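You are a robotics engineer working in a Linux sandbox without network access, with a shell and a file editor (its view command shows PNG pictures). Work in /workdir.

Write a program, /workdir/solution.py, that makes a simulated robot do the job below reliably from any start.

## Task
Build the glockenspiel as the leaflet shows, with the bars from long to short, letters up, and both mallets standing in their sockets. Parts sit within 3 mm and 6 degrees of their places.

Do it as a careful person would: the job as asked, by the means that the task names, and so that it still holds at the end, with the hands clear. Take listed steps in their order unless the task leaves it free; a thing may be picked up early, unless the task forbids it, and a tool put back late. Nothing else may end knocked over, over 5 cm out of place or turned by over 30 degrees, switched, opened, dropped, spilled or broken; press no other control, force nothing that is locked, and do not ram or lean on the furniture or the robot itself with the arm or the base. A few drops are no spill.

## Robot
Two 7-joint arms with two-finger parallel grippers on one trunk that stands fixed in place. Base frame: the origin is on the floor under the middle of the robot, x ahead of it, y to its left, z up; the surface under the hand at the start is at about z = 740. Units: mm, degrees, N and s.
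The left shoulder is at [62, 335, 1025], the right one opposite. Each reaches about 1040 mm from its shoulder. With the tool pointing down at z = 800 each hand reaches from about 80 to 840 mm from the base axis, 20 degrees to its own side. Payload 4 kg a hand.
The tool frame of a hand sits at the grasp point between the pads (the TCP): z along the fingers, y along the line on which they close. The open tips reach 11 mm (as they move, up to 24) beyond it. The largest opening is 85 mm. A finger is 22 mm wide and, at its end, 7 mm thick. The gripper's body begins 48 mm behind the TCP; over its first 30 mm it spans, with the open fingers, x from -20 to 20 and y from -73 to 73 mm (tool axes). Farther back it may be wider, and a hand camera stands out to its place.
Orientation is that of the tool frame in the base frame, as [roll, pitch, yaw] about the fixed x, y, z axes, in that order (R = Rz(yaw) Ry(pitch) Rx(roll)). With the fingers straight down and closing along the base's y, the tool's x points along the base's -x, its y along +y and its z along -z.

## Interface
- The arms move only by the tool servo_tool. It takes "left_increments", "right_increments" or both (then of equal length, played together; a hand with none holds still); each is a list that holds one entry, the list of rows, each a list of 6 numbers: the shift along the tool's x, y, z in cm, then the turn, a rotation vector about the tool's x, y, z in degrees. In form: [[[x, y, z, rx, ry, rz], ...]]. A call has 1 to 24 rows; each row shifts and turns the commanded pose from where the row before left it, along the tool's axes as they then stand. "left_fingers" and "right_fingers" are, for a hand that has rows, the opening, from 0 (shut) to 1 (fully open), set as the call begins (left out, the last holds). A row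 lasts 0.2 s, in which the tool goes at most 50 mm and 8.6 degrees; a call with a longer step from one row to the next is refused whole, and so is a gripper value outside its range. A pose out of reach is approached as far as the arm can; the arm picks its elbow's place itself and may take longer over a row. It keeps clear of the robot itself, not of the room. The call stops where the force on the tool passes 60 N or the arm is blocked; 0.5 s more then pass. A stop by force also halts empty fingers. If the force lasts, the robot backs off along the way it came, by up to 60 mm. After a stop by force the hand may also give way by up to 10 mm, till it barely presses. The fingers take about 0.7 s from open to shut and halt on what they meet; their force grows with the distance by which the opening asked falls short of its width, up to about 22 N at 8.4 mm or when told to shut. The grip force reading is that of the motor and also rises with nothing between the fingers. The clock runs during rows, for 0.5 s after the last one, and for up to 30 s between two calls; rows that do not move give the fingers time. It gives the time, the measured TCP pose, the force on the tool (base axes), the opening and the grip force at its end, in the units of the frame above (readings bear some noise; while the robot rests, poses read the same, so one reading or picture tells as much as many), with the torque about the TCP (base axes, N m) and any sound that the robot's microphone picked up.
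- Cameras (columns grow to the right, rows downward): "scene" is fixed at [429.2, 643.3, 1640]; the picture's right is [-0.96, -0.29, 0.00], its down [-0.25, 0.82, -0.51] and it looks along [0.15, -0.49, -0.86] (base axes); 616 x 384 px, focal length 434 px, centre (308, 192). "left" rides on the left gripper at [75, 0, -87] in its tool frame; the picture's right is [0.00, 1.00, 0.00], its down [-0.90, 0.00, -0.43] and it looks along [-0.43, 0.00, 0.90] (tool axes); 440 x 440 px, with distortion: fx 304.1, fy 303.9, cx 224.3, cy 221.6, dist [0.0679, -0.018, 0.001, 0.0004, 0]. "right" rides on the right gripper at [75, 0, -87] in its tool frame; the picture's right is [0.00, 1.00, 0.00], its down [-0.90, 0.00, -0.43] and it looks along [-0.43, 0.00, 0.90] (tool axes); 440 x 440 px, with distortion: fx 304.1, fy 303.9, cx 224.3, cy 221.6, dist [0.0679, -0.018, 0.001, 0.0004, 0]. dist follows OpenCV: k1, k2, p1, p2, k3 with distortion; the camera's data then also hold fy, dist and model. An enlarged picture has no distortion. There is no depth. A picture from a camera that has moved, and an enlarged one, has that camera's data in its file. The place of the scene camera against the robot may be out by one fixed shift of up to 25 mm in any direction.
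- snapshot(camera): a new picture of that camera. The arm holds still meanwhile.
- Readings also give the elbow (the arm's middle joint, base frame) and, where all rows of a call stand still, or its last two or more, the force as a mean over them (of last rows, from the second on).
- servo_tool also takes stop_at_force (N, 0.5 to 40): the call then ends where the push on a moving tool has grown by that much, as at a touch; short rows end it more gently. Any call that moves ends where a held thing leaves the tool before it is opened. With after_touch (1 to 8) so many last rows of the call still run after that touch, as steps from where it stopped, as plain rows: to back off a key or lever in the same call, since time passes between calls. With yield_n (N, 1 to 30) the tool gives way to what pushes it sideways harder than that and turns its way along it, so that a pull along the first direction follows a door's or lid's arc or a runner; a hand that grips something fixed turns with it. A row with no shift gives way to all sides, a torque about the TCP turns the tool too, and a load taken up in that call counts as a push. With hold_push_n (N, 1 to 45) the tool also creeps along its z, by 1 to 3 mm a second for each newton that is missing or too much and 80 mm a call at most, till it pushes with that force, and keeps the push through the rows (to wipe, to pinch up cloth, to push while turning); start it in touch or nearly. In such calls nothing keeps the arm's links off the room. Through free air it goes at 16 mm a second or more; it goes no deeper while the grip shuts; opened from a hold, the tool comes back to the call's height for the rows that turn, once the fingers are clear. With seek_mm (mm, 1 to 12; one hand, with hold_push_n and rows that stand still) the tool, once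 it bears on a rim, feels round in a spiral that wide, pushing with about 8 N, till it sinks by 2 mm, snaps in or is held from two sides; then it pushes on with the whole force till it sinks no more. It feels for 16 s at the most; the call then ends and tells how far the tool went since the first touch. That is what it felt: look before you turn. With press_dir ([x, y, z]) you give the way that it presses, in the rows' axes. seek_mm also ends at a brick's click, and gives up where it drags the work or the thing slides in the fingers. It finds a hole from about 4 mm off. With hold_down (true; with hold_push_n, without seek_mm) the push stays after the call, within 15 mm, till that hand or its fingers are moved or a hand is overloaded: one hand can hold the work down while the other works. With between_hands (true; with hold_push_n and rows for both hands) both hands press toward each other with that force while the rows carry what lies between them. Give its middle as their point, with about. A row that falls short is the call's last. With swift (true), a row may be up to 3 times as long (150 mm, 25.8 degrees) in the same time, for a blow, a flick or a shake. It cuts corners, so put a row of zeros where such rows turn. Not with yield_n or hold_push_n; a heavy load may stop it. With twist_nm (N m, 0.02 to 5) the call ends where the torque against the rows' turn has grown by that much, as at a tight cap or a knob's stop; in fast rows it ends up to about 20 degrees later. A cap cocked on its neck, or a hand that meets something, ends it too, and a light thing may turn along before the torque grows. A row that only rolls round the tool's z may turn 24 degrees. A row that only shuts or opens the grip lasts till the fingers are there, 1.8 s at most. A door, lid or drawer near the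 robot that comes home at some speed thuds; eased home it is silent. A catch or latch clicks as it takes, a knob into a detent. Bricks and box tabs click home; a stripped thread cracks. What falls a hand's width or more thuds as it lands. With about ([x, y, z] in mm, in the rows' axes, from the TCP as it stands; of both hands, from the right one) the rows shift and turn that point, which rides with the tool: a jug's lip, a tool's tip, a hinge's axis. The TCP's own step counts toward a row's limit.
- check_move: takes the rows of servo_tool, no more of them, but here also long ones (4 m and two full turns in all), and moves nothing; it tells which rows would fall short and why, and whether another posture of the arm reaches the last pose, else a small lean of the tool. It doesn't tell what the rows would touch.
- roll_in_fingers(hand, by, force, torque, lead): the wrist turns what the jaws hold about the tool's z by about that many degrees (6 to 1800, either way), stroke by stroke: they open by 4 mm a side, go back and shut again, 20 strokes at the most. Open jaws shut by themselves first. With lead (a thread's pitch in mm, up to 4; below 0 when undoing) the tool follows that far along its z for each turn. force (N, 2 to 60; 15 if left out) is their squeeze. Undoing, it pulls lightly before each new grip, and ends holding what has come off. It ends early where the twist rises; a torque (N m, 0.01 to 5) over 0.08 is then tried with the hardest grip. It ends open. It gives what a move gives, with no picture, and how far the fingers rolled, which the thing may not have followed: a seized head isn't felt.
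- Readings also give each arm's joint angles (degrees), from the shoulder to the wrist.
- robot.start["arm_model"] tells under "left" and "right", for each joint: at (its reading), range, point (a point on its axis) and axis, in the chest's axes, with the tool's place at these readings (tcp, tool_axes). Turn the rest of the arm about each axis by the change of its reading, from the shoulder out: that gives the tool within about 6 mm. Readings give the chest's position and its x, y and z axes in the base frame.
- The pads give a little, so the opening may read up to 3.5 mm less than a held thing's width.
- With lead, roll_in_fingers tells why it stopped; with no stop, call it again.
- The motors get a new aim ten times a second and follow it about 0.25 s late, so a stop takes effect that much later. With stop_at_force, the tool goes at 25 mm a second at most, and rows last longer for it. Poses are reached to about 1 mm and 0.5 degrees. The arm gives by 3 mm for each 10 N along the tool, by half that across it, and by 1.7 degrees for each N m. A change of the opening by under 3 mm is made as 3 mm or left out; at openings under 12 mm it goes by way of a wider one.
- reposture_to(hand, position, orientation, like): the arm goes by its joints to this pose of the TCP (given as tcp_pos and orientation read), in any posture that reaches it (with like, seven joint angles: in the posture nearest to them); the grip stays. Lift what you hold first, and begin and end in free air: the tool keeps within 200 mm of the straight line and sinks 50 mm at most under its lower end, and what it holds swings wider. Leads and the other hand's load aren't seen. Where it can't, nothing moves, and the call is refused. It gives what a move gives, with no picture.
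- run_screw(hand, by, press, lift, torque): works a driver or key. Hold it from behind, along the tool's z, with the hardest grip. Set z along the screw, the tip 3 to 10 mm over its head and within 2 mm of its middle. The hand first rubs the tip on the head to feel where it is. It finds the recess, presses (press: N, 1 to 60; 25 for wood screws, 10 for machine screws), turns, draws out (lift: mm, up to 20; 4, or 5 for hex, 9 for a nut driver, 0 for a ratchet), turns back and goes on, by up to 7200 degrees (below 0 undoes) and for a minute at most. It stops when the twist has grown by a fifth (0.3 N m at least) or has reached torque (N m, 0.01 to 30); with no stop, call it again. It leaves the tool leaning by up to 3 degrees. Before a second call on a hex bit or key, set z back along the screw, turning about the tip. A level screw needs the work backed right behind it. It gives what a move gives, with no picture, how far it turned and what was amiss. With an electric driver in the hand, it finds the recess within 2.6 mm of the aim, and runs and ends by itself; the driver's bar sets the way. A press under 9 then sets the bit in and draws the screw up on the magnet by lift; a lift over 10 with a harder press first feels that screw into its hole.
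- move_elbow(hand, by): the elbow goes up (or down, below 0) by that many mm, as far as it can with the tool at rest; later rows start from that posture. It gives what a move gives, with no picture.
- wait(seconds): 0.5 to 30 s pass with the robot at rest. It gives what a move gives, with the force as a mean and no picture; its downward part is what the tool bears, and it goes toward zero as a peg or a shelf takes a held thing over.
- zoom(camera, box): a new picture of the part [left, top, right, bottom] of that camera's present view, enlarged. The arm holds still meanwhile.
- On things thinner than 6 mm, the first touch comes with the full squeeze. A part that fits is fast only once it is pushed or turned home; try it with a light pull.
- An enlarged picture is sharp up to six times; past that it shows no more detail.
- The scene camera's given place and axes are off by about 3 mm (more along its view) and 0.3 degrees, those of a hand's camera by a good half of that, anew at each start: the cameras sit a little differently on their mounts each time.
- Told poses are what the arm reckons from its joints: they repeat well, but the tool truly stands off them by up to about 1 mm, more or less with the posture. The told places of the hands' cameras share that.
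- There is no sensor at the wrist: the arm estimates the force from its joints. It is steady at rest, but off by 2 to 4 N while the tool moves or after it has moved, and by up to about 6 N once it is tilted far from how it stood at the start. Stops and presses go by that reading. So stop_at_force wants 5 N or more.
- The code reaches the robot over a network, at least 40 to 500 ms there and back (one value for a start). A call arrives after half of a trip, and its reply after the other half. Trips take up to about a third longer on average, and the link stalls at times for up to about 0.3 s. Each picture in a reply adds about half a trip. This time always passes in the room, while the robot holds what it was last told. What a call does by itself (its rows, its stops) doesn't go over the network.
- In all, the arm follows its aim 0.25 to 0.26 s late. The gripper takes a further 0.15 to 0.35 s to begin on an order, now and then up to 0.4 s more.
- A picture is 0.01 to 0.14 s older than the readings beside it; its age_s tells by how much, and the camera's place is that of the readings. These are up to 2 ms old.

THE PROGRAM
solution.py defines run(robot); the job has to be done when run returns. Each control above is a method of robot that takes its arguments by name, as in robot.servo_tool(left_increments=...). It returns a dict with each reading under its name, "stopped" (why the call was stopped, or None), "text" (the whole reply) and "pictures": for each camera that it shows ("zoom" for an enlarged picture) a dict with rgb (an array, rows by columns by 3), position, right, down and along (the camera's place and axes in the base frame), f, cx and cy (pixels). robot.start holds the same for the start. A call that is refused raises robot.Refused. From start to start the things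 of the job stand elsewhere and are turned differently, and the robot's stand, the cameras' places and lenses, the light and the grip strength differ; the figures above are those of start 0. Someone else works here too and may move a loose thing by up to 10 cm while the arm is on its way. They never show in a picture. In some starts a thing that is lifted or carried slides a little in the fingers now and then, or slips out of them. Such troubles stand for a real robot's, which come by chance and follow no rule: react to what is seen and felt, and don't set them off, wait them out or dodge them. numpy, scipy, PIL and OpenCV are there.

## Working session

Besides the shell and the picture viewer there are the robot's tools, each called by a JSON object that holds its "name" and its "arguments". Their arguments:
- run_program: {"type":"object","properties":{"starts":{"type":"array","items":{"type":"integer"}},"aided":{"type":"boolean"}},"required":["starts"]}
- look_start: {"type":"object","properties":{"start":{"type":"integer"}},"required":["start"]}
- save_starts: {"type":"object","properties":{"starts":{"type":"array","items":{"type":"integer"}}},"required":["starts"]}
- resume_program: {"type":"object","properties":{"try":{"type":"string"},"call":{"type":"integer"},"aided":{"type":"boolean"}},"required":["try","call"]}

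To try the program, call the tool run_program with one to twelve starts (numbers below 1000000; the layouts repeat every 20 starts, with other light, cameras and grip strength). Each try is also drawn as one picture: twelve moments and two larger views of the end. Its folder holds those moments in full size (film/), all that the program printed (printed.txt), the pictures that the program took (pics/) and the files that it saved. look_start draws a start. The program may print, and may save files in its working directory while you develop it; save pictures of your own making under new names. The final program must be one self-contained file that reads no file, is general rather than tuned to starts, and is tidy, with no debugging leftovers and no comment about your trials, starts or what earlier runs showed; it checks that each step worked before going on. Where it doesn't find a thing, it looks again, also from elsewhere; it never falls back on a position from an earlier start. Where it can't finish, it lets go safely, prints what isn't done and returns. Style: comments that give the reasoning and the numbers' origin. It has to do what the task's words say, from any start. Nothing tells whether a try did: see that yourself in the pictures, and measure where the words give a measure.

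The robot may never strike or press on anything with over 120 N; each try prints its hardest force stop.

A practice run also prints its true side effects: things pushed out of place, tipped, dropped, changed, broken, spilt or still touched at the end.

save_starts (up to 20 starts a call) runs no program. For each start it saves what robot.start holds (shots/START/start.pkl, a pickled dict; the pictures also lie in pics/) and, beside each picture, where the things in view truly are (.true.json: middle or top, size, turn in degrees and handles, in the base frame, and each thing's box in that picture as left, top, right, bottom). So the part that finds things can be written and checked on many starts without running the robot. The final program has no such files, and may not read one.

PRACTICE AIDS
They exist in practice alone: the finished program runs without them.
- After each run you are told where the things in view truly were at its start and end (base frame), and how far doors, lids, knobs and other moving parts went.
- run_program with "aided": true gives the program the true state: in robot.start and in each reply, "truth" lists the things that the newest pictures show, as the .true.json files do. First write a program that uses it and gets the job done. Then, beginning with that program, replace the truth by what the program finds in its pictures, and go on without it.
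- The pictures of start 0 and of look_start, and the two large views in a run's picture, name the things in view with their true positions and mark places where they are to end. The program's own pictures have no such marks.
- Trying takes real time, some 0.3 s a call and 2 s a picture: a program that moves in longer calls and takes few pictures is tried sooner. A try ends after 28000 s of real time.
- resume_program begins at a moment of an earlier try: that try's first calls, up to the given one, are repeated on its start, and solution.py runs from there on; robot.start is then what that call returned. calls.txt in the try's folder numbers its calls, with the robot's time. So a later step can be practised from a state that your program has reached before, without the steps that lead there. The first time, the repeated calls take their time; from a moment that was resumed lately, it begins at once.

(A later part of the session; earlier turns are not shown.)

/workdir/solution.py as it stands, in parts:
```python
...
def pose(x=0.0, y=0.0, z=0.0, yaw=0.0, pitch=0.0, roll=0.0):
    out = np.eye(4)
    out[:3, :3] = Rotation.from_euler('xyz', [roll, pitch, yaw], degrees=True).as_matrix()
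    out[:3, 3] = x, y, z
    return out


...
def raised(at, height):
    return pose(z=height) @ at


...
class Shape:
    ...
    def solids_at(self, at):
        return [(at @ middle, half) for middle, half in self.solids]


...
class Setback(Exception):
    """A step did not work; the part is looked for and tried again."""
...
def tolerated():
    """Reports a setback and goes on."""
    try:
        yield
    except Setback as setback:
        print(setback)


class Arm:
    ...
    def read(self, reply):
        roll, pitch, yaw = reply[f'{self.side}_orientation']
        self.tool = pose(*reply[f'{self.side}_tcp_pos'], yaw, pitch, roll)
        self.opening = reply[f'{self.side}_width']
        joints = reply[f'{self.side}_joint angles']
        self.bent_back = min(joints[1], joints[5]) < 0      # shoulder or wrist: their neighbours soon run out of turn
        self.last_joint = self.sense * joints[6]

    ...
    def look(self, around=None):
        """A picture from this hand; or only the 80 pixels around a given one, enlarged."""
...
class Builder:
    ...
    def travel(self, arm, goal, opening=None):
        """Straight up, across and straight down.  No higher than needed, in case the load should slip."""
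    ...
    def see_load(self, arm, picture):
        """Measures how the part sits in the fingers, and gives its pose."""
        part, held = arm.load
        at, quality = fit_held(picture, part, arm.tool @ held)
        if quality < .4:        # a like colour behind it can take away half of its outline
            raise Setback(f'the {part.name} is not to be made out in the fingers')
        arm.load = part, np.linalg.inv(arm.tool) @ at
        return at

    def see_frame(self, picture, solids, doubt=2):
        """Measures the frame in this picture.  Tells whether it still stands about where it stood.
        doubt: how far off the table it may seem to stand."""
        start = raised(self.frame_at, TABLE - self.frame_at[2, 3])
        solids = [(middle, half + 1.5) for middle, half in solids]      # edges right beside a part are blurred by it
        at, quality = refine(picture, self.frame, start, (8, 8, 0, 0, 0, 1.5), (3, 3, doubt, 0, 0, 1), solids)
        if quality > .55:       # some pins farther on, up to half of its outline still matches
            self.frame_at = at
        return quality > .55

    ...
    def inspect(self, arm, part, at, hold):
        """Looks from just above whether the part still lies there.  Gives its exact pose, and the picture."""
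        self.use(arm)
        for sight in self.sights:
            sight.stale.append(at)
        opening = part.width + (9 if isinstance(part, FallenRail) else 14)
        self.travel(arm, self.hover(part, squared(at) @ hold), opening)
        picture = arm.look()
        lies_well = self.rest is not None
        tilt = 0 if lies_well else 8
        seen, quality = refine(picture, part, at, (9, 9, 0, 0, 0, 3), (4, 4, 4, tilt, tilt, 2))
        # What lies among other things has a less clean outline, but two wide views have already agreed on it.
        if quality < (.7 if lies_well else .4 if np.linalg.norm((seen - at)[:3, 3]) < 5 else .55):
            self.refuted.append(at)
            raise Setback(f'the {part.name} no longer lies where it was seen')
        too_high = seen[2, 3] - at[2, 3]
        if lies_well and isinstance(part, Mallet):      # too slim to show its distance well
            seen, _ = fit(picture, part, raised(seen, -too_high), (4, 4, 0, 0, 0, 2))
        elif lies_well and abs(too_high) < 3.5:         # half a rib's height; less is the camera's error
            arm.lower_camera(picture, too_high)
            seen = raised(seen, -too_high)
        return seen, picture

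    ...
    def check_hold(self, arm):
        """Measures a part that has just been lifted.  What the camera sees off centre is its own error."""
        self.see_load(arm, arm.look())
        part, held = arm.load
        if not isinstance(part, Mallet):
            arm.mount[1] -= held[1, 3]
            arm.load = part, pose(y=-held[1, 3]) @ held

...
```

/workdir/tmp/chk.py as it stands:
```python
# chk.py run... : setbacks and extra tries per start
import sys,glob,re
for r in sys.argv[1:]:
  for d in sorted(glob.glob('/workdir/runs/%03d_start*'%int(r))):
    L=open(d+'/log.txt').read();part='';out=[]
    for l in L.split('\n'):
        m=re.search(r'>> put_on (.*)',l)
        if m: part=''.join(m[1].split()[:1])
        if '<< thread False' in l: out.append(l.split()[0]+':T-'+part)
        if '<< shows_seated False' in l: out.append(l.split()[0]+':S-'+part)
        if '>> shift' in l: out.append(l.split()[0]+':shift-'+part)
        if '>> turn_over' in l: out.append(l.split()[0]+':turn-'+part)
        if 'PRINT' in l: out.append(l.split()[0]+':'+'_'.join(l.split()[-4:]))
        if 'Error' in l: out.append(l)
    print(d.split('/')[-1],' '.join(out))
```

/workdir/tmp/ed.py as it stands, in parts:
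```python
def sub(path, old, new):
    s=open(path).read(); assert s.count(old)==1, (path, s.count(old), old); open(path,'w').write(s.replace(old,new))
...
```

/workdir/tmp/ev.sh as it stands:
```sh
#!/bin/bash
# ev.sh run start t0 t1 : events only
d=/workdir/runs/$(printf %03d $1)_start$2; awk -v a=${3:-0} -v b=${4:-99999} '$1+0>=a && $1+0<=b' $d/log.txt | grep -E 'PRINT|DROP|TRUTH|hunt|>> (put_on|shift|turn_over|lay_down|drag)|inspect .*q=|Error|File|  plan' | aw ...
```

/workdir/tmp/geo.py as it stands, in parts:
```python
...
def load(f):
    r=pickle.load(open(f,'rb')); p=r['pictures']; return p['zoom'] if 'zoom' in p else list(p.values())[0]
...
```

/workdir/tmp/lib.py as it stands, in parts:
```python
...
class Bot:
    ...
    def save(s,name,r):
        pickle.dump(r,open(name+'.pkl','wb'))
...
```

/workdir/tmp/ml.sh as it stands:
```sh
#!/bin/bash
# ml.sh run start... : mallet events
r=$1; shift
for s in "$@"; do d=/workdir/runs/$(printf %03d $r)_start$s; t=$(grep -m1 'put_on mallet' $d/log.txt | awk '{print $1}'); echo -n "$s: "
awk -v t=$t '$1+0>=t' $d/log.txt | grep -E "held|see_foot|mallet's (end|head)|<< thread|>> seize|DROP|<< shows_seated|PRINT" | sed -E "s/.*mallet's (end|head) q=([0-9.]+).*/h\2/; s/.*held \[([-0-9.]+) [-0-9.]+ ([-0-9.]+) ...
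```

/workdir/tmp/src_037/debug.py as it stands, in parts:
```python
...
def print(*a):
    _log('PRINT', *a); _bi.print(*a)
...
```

```bash
cd /workdir && cat build.sh; cat tmp/ed.py; sed -n 95,173p src/debug.py; grep STATE runs/041_start79/log.txt | cut -c1-60; sed -n 128,140p runs/041_start79/calls.txt | cut -c1-100
```

```text
#!/bin/bash
# build.sh [dev [run start call]]
cd /workdir; cat src/[1-9]_*.py > solution.py
[ "$1" = dev ] && cat src/debug.py >> solution.py
[ -n "$2" ] && echo "RESUME = ('/workdir/runs/$(printf %03d $2)_start$3', $4)" >> solution.py
python3 -m py_compile solution.py
def sub(path, old, new):
    s=open(path).read(); assert s.count(old)==1, (path, s.count(old), old); open(path,'w').write(s.replace(old,new))
def between(path, a, b, new):
    s=open(path).read(); i=s.index(a); j=s.index(b,i); open(path,'w').write(s[:i]+new+s[j:])
P,V,A,B,D=['/workdir/src/%s.py'%n for n in('1_parts','2_vision','3_arm','4_build','debug')]
        except Setback as s: self.clear_up(s)
        letter_side = keep
    if n >= globals().get('STOP', 99): return False
    ok = _put_on(self, part, seat)
    if not ok and 'DROPS' in globals() and n > 1: _log('PRINT FAILED', part.name); return not self.active.load
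    return ok
Builder.put_on = _put_on2
_thread = Builder.thread
def _thread2(self, arm, goal, attempt):
    down = _thread(self, arm, goal, attempt)
    if down and attempt == 0 and _ST['step'] in globals().get('PULLS', ()):
        _log('DROP pull'); arm.move(raised(arm.aim, 6) @ pose(1, 1, roll=2)); return False
    return down
Builder.thread = _thread2
_find = Builder.find
def _find2(self, shapes, near=None):
    try: return _find(self, shapes, near)
    finally:
        if near is not None and shapes[0] is not self.frame: _truth(shapes[0])
Builder.find = _find2
_se = shaft_end
def shaft_end(picture, top):
    r = _se(picture, top); _log('  fit', picture.n, 'see_foot', None if r is None else _f(offset(top, pose(*r))[:2])); return r
_hunt = hunt
def hunt(pictures, shape, count=4):
    r = _hunt(pictures, shape, count); _log('  hunt', [p.n for p in pictures], shape.name, *['%.2f %s' % (q, _p(a)) for q, a in r if q > .3]); return r
_run = run
def run(robot):
    t0 = _time.time()
    robot = _Count(robot)
    if 'RESUME' in globals():
        S = _pk.loads(_pk.load(open(RESUME[0] + '/states.pkl', 'rb'))[RESUME[1]]); _ST['calls'] = RESUME[1]
        st = dict(S['start']); st.update(robot.wait(seconds=.5)); st['pictures'] = {h: robot.snapshot(camera=h)['pictures'][h] for h in ('left', 'right')}
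        robot.start = st; init = Builder.__init__
        def init2(self, r):
            init(self, r); self.frame_at, self.back = S['frame_at'], S['back']; self.frame.fitted = [(_mk(d), x) for d, x in S['fitted']]
            for m, d in zip(self.arms, S['arms']):
                m.mount, m.white, m.aim, m.load = d['mount'], d['white'], d['aim'] if np.abs(offset(d['aim'], m.tool)).max() < 3 else m.tool, d['load'] and (_mk(d['load'][0]), d['load'][1])
                if m.side == S['active']: self.active = m
            self.homes = S.get('homes') or [f[4] for f in _pk.load(open(RESUME[0] + '/fits.pkl', 'rb')) if f[1] == 'inspect' and f[7][3] == 0 and f[2][0] == 'Bar']
            self.sights = []; self.standing = [x for p, x in self.frame.fitted if isinstance(p, Mallet)]
        Builder.__init__ = init2
    _ST['start'] = robot.start
    try: _run(robot)
    except Exception: _log(_tb.format_exc()); _bi.print(_tb.format_exc()[-150:])
    _pk.dump(_FITS, open('fits.pkl', 'wb')); _pk.dump(_ST.get('states'), open('states.pkl', 'wb')); _log('real', _time.time() - t0)
_sc = Picture.shows_clutter
def _sc2(self, shape, at, solids):
    points = apply(at, list(product(np.arange(*shape.ends[:, 0], 2), range(-9, 10, 2), [0])))
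    vivid = self.sample(self.likeness('vivid'), points[None])[0]; seen = self.shows(points, solids)
    r = _sc(self, shape, at, solids); _log('  clutter', getattr(self, 'n', 0), _p(at), 'seen %.2f' % seen.mean(), 'area %.0f' % (4 * vivid[seen].sum()), r); return r
Picture.shows_clutter = _sc2
_plant = Builder.plant
def _plant2(self, arm, goal, attempt):
    todo = globals().get('MISFITS', {}).get(_ST['step'], [])
    if todo:
        dz, p = todo.pop(0); part, held = arm.load; _log('DROP misfit', dz, p)
        arm.load = part, held @ pose(*part.tip) @ pose(z=dz, pitch=p) @ pose(*-part.tip)
    r = _plant(self, arm, goal, attempt); _log('<< plant', r, arm.load and _p(arm.load[1])); return r
Builder.plant = _plant2
def _measure(self, tag=''):
    res = []
    for turn in (0, 90):
        c = apply(self.frame_at, (90, 50, 0))
        for picture in self.survey(*c[:2], turn):
            at, q = refine(picture, self.frame, self.frame_at, (8, 8, 0, 0, 0, 1.5), (3, 3, 3, .2, .2, 1)); row = []
            for seat in self.standing:
                want = at @ seat @ pose(*Mallet.head)
                head, q2 = refine(picture, MalletHead(), want, (0, 10, 10, 0, 0, 0), (.01, 9, 9, 0, 0, 0))
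                row += list((at[:3, :3].T @ (head - want)[:3, 3])[:2])
            res.append(row); _log('  lean view', picture.n, 'q=%.2f' % q, _f(row))
    m = np.mean(res, 0).reshape(-1, 2); _log('LEAN', tag, *['%s=%.2f' % (_f(v), np.linalg.norm(v)) for v in m]); return m
_put_on3 = Builder.put_on
def _put_on4(self, part, seat):
    if globals().get('ONLY') and not isinstance(part, Mallet): return True
    ok = _put_on3(self, part, seat)
    if globals().get('LEAN') and len(self.standing) == 2: _measure(self); globals().get('AFTER', lambda s: 0)(self)
    return ok
Builder.put_on = _put_on4
   32 STATE 7 put_on
   74 STATE 15 insert
   99 STATE 30 put_on
  140 STATE 38 insert
  167 STATE 53 put_on
  220 STATE 80 insert
128 322.0 s servo_tool
129 324.6 s servo_tool
130 326.5 s servo_tool
131 328.7 s servo_tool
132 330.0 s servo_tool
133 330.8 s servo_tool
134 333.7 s servo_tool
135 338.7 s servo_tool
136 338.9 s snapshot
137 343.4 s servo_tool
138 346.4 s servo_tool
139 346.6 s snapshot
140 347.8 s servo_tool
```

```bash
cd /workdir && cp -r src tmp/src_041 && python3 - <<'E'
exec(open('tmp/ed.py').read())
sub(B,'''        if quality < .4:        # a like colour behind it can take away half of its outline
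            raise Setback(f'the {part.name} is not to be made out in the fingers')
        arm.load = part, np.linalg.inv(arm.tool) @ at
        return at
''','''        if quality < .4:        # a like colour behind it can take away half of its outline
            raise Setback(f'the {part.name} is not to be made out in the fingers')
        arm.load = part, np.linalg.inv(arm.tool) @ at
        return at

    def view_load(self, arm):
        """Gives a new picture in which the held part was measured; if need be, against another background."""
        with tolerated():
            self.see_load(arm, picture := arm.look())
            return picture
        self.travel(arm, raised(arm.aim, 30) @ pose(y=-25))
        self.see_load(arm, picture := arm.look())
        return picture
''')
sub(B,'''        self.see_load(arm, arm.look())
        part, held = arm.load
        if not isinstance(part, Mallet):''','''        self.view_load(arm)
        part, held = arm.load
        if not isinstance(part, Mallet):''')
sub(B,'''        picture = arm.look()
        solids = part.solids_at(self.see_load(arm, picture))
''','''        picture = self.view_load(arm)
        solids = part.solids_at(arm.tool @ arm.load[1])
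''')
E
./build.sh dev 41 79 53 && echo "STOP=3" >> solution.py; sed -n 60,95p src/debug.py
```

```text
            _ST['calls'] += 1; r = f(**a)
            if r.get('truth'): _ST['truth'] = r['truth']
            return r
        return g
_insert = Builder.insert
def _truth(part):
    T = _ST['truth'] or []; T = T['things'] if isinstance(T, dict) else T
    for t in T:
        if (t['size'][1] == part.length and 'bar' in t['name'] if isinstance(part, Bar) else part.name.split()[-1] in t['name'] and 'board' not in t['name']):
            _log('  TRUTH', t['name'], t['centre'], t['size'], {k: v for k, v in t.items() if k not in ('name', 'centre', 'size', 'box')})
def _insert2(self, arm, part, seat, attempt):
    n = _ST['step']
    if 'DROPS' in globals() and n in DROPS and n not in _ST.setdefault('dropped', set()):
        if 'TURNS' in globals():
            rng = np.random.default_rng(int(abs(self.frame_at[0, 3]) * 1000) + n); _ST['dropped'].add(n)
            arm.move(pose(*rng.uniform(-15, 15, 2), 15) @ arm.aim @ pose(yaw=rng.uniform(*TURNS) * np.sign(arm.last_joint))); _log('DROP', _p(arm.tool @ arm.load[1]))
            arm.servo([arm.aim], part.width + 14); arm.servo([arm.aim], 0); arm.check_load()
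        _ST['dropped'].add(n); rng = np.random.default_rng(int(abs(self.frame_at[0, 3]) * 1000) + n)
        hold = np.linalg.inv(arm.load[1]); turn = self.placing(arm, part, seat, hold)[1]
        goal = self.outlook(part, self.frame_at @ seat @ turn @ hold)
        way = arm.way(*(lifted(t, self.safe_height(arm)) for t in (arm.aim, goal)), 10, arm.last_joint)[0]
        far = rng.uniform(*globals().get('SPAN', (0, 220)))
        k = int(np.argmin([abs(np.linalg.norm((w - way[0])[:3, 3]) - far) for w in way]))
        arm.move(lifted(arm.aim, self.safe_height(arm)), way[k]); _log('DROP', k, len(way), _p(arm.tool @ arm.load[1]))
        arm.servo([arm.aim], part.width + 14); arm.servo([arm.aim], 0); arm.check_load()
    return _insert(self, arm, part, seat, attempt)
Builder.insert = _insert2
_put_on = Builder.put_on
def _put_on2(self, part, seat):
    global letter_side
    n = _ST['step'] = _ST.get('step', len(self.frame.fitted) - 1) + 1
    if n in globals().get('FLIPS', ()):
        _, at = self.find([part]); self.rest = home = raised(levelled(at), TABLE + RIBS - at[2, 3]); keep = letter_side; self.homes = [home]
        try:
            _log('DROP flip'); self.turn_over(part, home)
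        except Setback as s: self.clear_up(s)
```

{"name": "resume_program", "arguments": {"try": "041_start79", "call": 133, "aided": true}}

```text
start 79: the program ran to its end; ended at 515 s after 96 calls; force stops 0; side effects: none; picture: runs/042_start79/film.png
truly, at the start (base frame, mm): glockenspiel frame middle [575.0, -79.0, 763.0], turned 151.0 degrees; pin rail middle [594.0, -325.0, 768.0], turned 5.0 degrees; pin rail middle [533.0, -391.0, 768.0], turned -2.0 degrees; long red chime bar middle [650.0, 217.0, 756.0], turned -89.0 degrees; long orange chime bar middle [486.0, 214.0, 756.0], turned -89.0 degrees; long yellow chime bar middle [455.0, -285.0, 756.0], turned -92.0 degrees; long green chime bar middle [489.0, 114.0, 756.0], turned -89.0 degrees; teal chime bar middle [648.0, 317.0, 756.0], turned -89.0 degrees; blue chime bar middle [484.0, 314.0, 756.0], turned -89.0 degrees; purple chime bar middle [653.0, 118.0, 756.0], turned -89.0 degrees; short red chime bar middle [488.0, 164.0, 756.0], turned -89.0 degrees; short orange chime bar middle [649.0, 267.0, 756.0], turned -89.0 degrees; short yellow chime bar middle [485.0, 264.0, 756.0], turned -89.0 degrees; short green chime bar middle [652.0, 167.0, 756.0], turned -89.0 degrees; wooden mallet middle [528.0, -443.0, 757.0], turned -92.0 degrees; wooden mallet middle [526.0, -488.0, 757.0], turned -92.0 degrees
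truly, at the end (base frame, mm): glockenspiel frame middle [574.0, -79.0, 763.0], turned 151.0 degrees; pin rail middle [599.0, -34.0, 784.0], turned 154.0 degrees; pin rail middle [571.0, -85.0, 784.0], turned -32.0 degrees; long red chime bar middle [692.0, -119.0, 786.0], turned 151.0 degrees; long orange chime bar middle [486.0, 214.0, 756.0], turned -89.0 degrees; long yellow chime bar middle [455.0, -285.0, 756.0], turned -92.0 degrees; long green chime bar middle [489.0, 114.0, 756.0], turned -89.0 degrees; teal chime bar middle [648.0, 317.0, 756.0], turned -89.0 degrees; blue chime bar middle [484.0, 314.0, 756.0], turned -89.0 degrees; purple chime bar middle [653.0, 117.0, 756.0], turned -89.0 degrees; short red chime bar middle [488.0, 164.0, 756.0], turned -89.0 degrees; short orange chime bar middle [649.0, 267.0, 756.0], turned -89.0 degrees; short yellow chime bar middle [485.0, 264.0, 756.0], turned -89.0 degrees; short green chime bar middle [652.0, 167.0, 756.0], turned -89.0 degrees; wooden mallet middle [528.0, -443.0, 757.0], turned -92.0 degrees; wooden mallet middle [526.0, -488.0, 757.0], turned -92.0 degrees
Not put on: 125 mm orange bar, 120 mm yellow bar, 115 mm green bar, 110 mm teal bar, 105 mm blue bar, 100 mm purple bar, 95 mm red bar, 90 mm orange bar, 85 mm yellow bar, 80 mm green bar, mallet, mallet
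```

```bash
cd /workdir && tmp/ev.sh 42 79 0 600 150 | grep -v plan; grep see_load runs/042_start79/log.txt | cut -c1-90
```

```text
 356 >> put_on 130 mm red bar 
 363 hunt [4, 5] 130 mm red bar 0.47 [537.3 -7.1 786.8|59.5 -2.1 154.3] 0.42 [515.3 -46.7 787.6|-59.0 -0.2 147.5]
 370 hunt [6, 7] 130 mm red bar 0.35 [514.7 -46.5 781.5|-51.4 -2.7 147.4] 0.46 [659.7 -66.0 785.9|60.7 3.1 154.2]
 378 hunt [8, 9] 130 mm red bar
 384 hunt [10, 11] 130 mm red bar
 394 hunt [12, 13] 130 mm red bar 0.66 [652.8 215.5 751.5|0.0 0.0 -178.9]
 406 fit 14 inspect 130 mm red bar q=0.98 [655.7 213.3 757.5|0.0 0.0 -179.0]
 406 >> turn_over 130 mm red bar 
 414 fit 15 inspect 130 mm red bar q=0.94 [652.9 215.1 755.6|-0.0 0.0 -179.1]
 462 >> lay_down right 
 468 >> lay_down right 
 486 fit 20 inspect 130 mm red bar q=1.00 [446.3 -151.1 740.8|-0.0 -0.0 150.1]
 512 PRINT Not put on: 125 mm orange bar, 120 mm yellow bar, 115 mm green bar, 110 mm teal bar, 105 mm blue bar, 100 mm purple bar, 95 mm red bar, 90 
  422 >> see_load left 
  422   fit 16 see_load 130 mm red bar q=0.41 [652.5 215.2 802.0|0.2 -0.0 -179.8] moved [0
  422   fit 16 see_load 130 mm red bar q=0.36 [652.6 215.2 801.9|0.2 0.1 -179.9] moved [-0
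  495 >> see_load right 
  495   fit 21 see_load 130 mm red bar q=0.94 [445.8 -152.6 785.1|-0.1 -0.9 150.3] moved [
  499 >> see_load right 
  499   fit 22 see_load 130 mm red bar q=1.00 [676.3 -146.5 822.3|0.0 0.8 -119.3] moved [-
  508 >> see_load right 
  508   fit 23 see_load 130 mm red bar q=0.89 [691.6 -118.2 791.3|0.1 0.4 -119.3] moved [-
```

```bash
cd /workdir && cat >> src/debug.py <<'E'
_vl, _sl = Builder.view_load, Builder.see_load
def _vl2(self, arm):
    _ST['fail'] = globals().get('SECOND', False); return _vl(self, arm)
def _sl2(self, arm, picture):
    if _ST.pop('fail', False): raise Setback('.')
    return _sl(self, arm, picture)
Builder.view_load, Builder.see_load = _vl2, _sl2
E
./build.sh dev 41 79 53 && echo "SECOND=True" >> solution.py; grep -n "PRINT" src/debug.py | head -3
```

```text
9:    _log('PRINT', *a); _bi.print(*a)
99:    if not ok and 'DROPS' in globals() and n > 1: _log('PRINT FAILED', part.name); return not self.active.load
```

{"name": "resume_program", "arguments": {"try": "041_start79", "call": 133, "aided": true}}

```text
start 79: the program ran to its end; ended at 1113 s after 494 calls; force stops 0; side effects: none; picture: runs/043_start79/film.png
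truly, at the start (base frame, mm): glockenspiel frame middle [575.0, -79.0, 763.0], turned 151.0 degrees; pin rail middle [594.0, -325.0, 768.0], turned 5.0 degrees; pin rail middle [533.0, -391.0, 768.0], turned -2.0 degrees; long red chime bar middle [650.0, 217.0, 756.0], turned -89.0 degrees; long orange chime bar middle [486.0, 214.0, 756.0], turned -89.0 degrees; long yellow chime bar middle [455.0, -285.0, 756.0], turned -92.0 degrees; long green chime bar middle [489.0, 114.0, 756.0], turned -89.0 degrees; teal chime bar middle [648.0, 317.0, 756.0], turned -89.0 degrees; blue chime bar middle [484.0, 314.0, 756.0], turned -89.0 degrees; purple chime bar middle [653.0, 118.0, 756.0], turned -89.0 degrees; short red chime bar middle [488.0, 164.0, 756.0], turned -89.0 degrees; short orange chime bar middle [649.0, 267.0, 756.0], turned -89.0 degrees; short yellow chime bar middle [485.0, 264.0, 756.0], turned -89.0 degrees; short green chime bar middle [652.0, 167.0, 756.0], turned -89.0 degrees; wooden mallet middle [528.0, -443.0, 757.0], turned -92.0 degrees; wooden mallet middle [526.0, -488.0, 757.0], turned -92.0 degrees
truly, at the end (base frame, mm): glockenspiel frame middle [574.0, -79.0, 763.0], turned 151.0 degrees; pin rail middle [599.0, -34.0, 784.0], turned 154.0 degrees; pin rail middle [571.0, -85.0, 784.0], turned -32.0 degrees; long red chime bar middle [692.0, -119.0, 786.0], turned 151.0 degrees; long orange chime bar middle [671.0, -108.0, 786.0], turned 151.0 degrees; long yellow chime bar middle [650.0, -95.0, 786.0], turned 151.0 degrees; long green chime bar middle [627.0, -83.0, 786.0], turned 150.0 degrees; teal chime bar middle [606.0, -71.0, 786.0], turned 151.0 degrees; blue chime bar middle [585.0, -60.0, 786.0], turned 150.0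 degrees; purple chime bar middle [563.0, -48.0, 786.0], turned 150.0 degrees; short red chime bar middle [542.0, -35.0, 786.0], turned 150.0 degrees; short orange chime bar middle [521.0, -24.0, 786.0], turned 151.0 degrees; short yellow chime bar middle [499.0, -12.0, 786.0], turned 151.0 degrees; short green chime bar middle [478.0, 0.0, 786.0], turned 151.0 degrees; wooden mallet middle [433.0, -64.0, 834.0], turned -121.0 degrees; wooden mallet middle [470.0, -85.0, 834.0], turned 28.0 degrees
.
.
.
.
.
.
.
.
.
.
.
.
.
.
.
.
.
.
.
.
.
.
.
.
the mallet slipped out of the fingers
.
.
.
.
The glockenspiel is built.
```

```bash
cd /workdir && grep see_load runs/043_start79/log.txt | grep fit | awk '{print $1,$3,$(NF-14),$(NF-13)}' | head -5; grep see_load runs/043_start79/log.txt | grep -o 'q=[0-9.]*' | tr '\n' ' '; python3 tmp/chk.py 43; tmp/ml.sh 43 79 | cut -c1-100; python3 - <<'E'
from PIL import Image
im=Image.open('/workdir/runs/043_start79/film.png'); print(im.size); im.thumbnail((1300,1300)); im.save('/workdir/tmp/a.png')
E
```

```text
424 17 red bar
499 23 red bar
504 25 red bar
512 26 red bar
531 30 orange bar
q=0.86 q=0.96 q=1.00 q=0.89 q=0.89 q=0.95 q=0.95 q=0.93 q=0.82 q=0.94 q=0.93 q=0.90 q=0.92 q=0.80 q=0.96 q=0.94 q=0.85 q=0.73 q=0.73 q=0.93 q=0.84 q=0.68 q=0.68 q=0.91 q=0.92 q=0.94 q=0.93 q=0.94 q=0.80 q=0.92 q=0.92 q=0.75 q=0.95 q=0.82 q=0.80 q=0.84 q=1.00 q=0.87 q=1.00 q=0.80 q=1.00 q=0.88 q=1.00 q=0.77 043_start79 405:turn-130 422:422_PRINT_. 497:497_PRINT_. 502:502_PRINT_. 529:529_PRINT_. 535:535_PRINT_. 563:563_PRINT_. 569:569_PRINT_. 603:603_PRINT_. 609:609_PRINT_. 675:675_PRINT_. 681:681_PRINT_. 708:708_PRINT_. 714:714_PRINT_. 745:745_PRINT_. 752:752_PRINT_. 778:778_PRINT_. 784:784_PRINT_. 859:shift-90 892:892_PRINT_. 898:898_PRINT_. 925:925_PRINT_.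 931:931_PRINT_. 956:956_PRINT_. 963:963_PRINT_. 1004:1004_PRINT_. 1005:out_of_the_fingers 1036:1036_PRINT_. 1043:1043_PRINT_. 1080:1080_PRINT_. 1090:1090_PRINT_. 1108:The_glockenspiel_is_built.
79: ST |  1004 PRINT .  1005 servo 483 move r 8 [545.0 -443.3 938.7|-179.9 24.7 -2.5] lag [-38.49 22
(1280, 1000)
```

View /workdir/tmp/a.png

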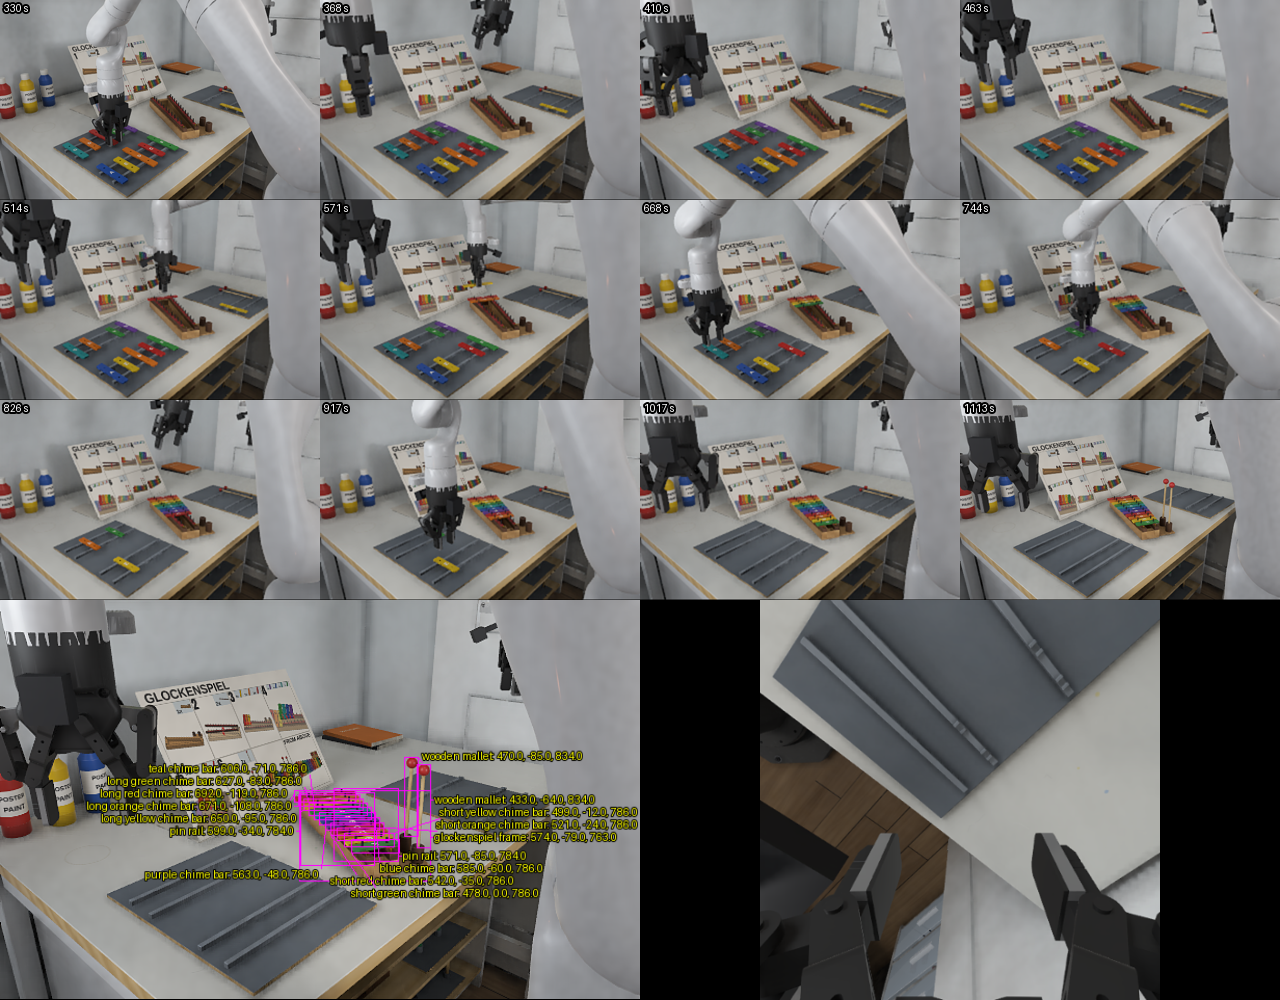

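```bash
cd /workdir && python3 - <<'E'
import glob,re
for f in sorted(glob.glob('runs/0[2-4]*/log.txt')):
    best={}
    for l in open(f):
        m=re.match(r'\s*(\d+)\s+fit (\d+) (turn_over|<listcomp>) (.*) q=([\d.]+) (\[.*?\]) moved',l)
        if m and 'bar' in m[4]:
            k=(m[2],m[4]); best.setdefault(k,[]).append((float(m[5]),m[6]))
    for k,v in best.items(): print(f[5:16],k,[x[0] for x in v],max(v)[1])
E
grep -h "does not show" runs/*/log.txt | head
```

```text
020_start18 ('40', '130 mm red bar') [0.99] [460.4 -20.4 938.1|-176.7 -85.0 -93.4]
020_start18 ('308', '95 mm red bar') [0.95] [460.2 24.4 941.3|-176.7 -83.8 86.7]
020_start18 ('328', '95 mm red bar') [0.91] [459.3 24.3 937.8|-175.8 -82.6 85.8]
020_start18 ('350', '85 mm yellow bar') [0.95] [460.9 22.7 935.4|-176.8 -83.5 86.6]
021_start7/ ('28', '130 mm red bar') [0.95] [459.8 -13.9 969.7|179.0 84.6 89.0]
021_start7/ ('37', '130 mm red bar') [1.0] [458.7 17.7 963.1|172.0 85.3 -98.0]
021_start7/ ('48', '120 mm yellow bar') [1.0] [459.9 -14.6 969.9|-175.6 85.7 94.3]
021_start7/ ('59', '120 mm yellow bar') [0.98] [460.1 -15.4 969.7|-176.9 85.5 93.4]
021_start7/ ('80', '100 mm purple bar') [0.91] [459.3 -16.1 970.3|176.8 84.7 86.6]
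021_start8/ ('34', '130 mm red bar') [1.0] [459.8 -17.5 966.0|-179.5 84.9 90.6]
021_start8/ ('43', '130 mm red bar') [1.0] [458.6 16.5 967.8|-176.9 84.8 -86.7]
021_start8/ ('54', '120 mm yellow bar') [0.98] [460.3 -16.5 966.9|176.7 85.0 86.5]
021_start8/ ('162', '100 mm purple bar') [1.0] [459.5 -17.9 966.4|177.8 85.1 87.8]
021_start8/ ('227', '100 mm purple bar') [1.0] [460.2 17.7 965.1|177.7 85.7 -92.3]
026_start16 ('151', '80 mm green bar') [1.0, 0.91] [459.9 -17.7 966.0|178.2 85.0 88.5]
026_start3/ ('75', '105 mm blue bar') [1.0, 0.97] [459.6 -18.0 969.0|176.8 85.3 86.9]
026_start30 ('194', '85 mm yellow bar') [1.0, 1.0] [460.0 -16.6 968.6|177.8 85.4 87.6]
026_start31 ('197', '85 mm yellow bar') [1.0, 1.0] [459.2 -17.2 971.0|179.3 86.0 89.3]
033_start18 ('41', '120 mm yellow bar') [0.95, 0.73] [458.3 -15.8 968.7|-176.8 84.8 93.1]
033_start2/ ('33', '120 mm yellow bar') [0.98, 1.0] [460.0 -13.3 966.6|172.2 85.6 82.3]
033_start5/ ('92', '85 mm yellow bar') [0.98, 0.98] [460.9 -16.8 967.5|173.9 85.6 84.2]
041_start79 ('80', '130 mm red bar') [1.0, 0.91] [458.0 17.0 965.8|174.4 84.8 -95.7]
041_start84 ('38', '120 mm yellow bar') [1.0, 1.0] [460.6 18.6 962.2|-173.1 86.6 -83.1]
042_start79 ('17', '130 mm red bar') [0.86, 0.86] [460.0 -16.9 966.4|173.8 84.2 83.6]
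043_start79 ('18', '130 mm red bar') [0.75, 0.82] [460.0 -17.1 964.3|175.6 85.8 85.4]
```

```bash
cd /workdir && ./build.sh dev
```

```text
(no output)
```

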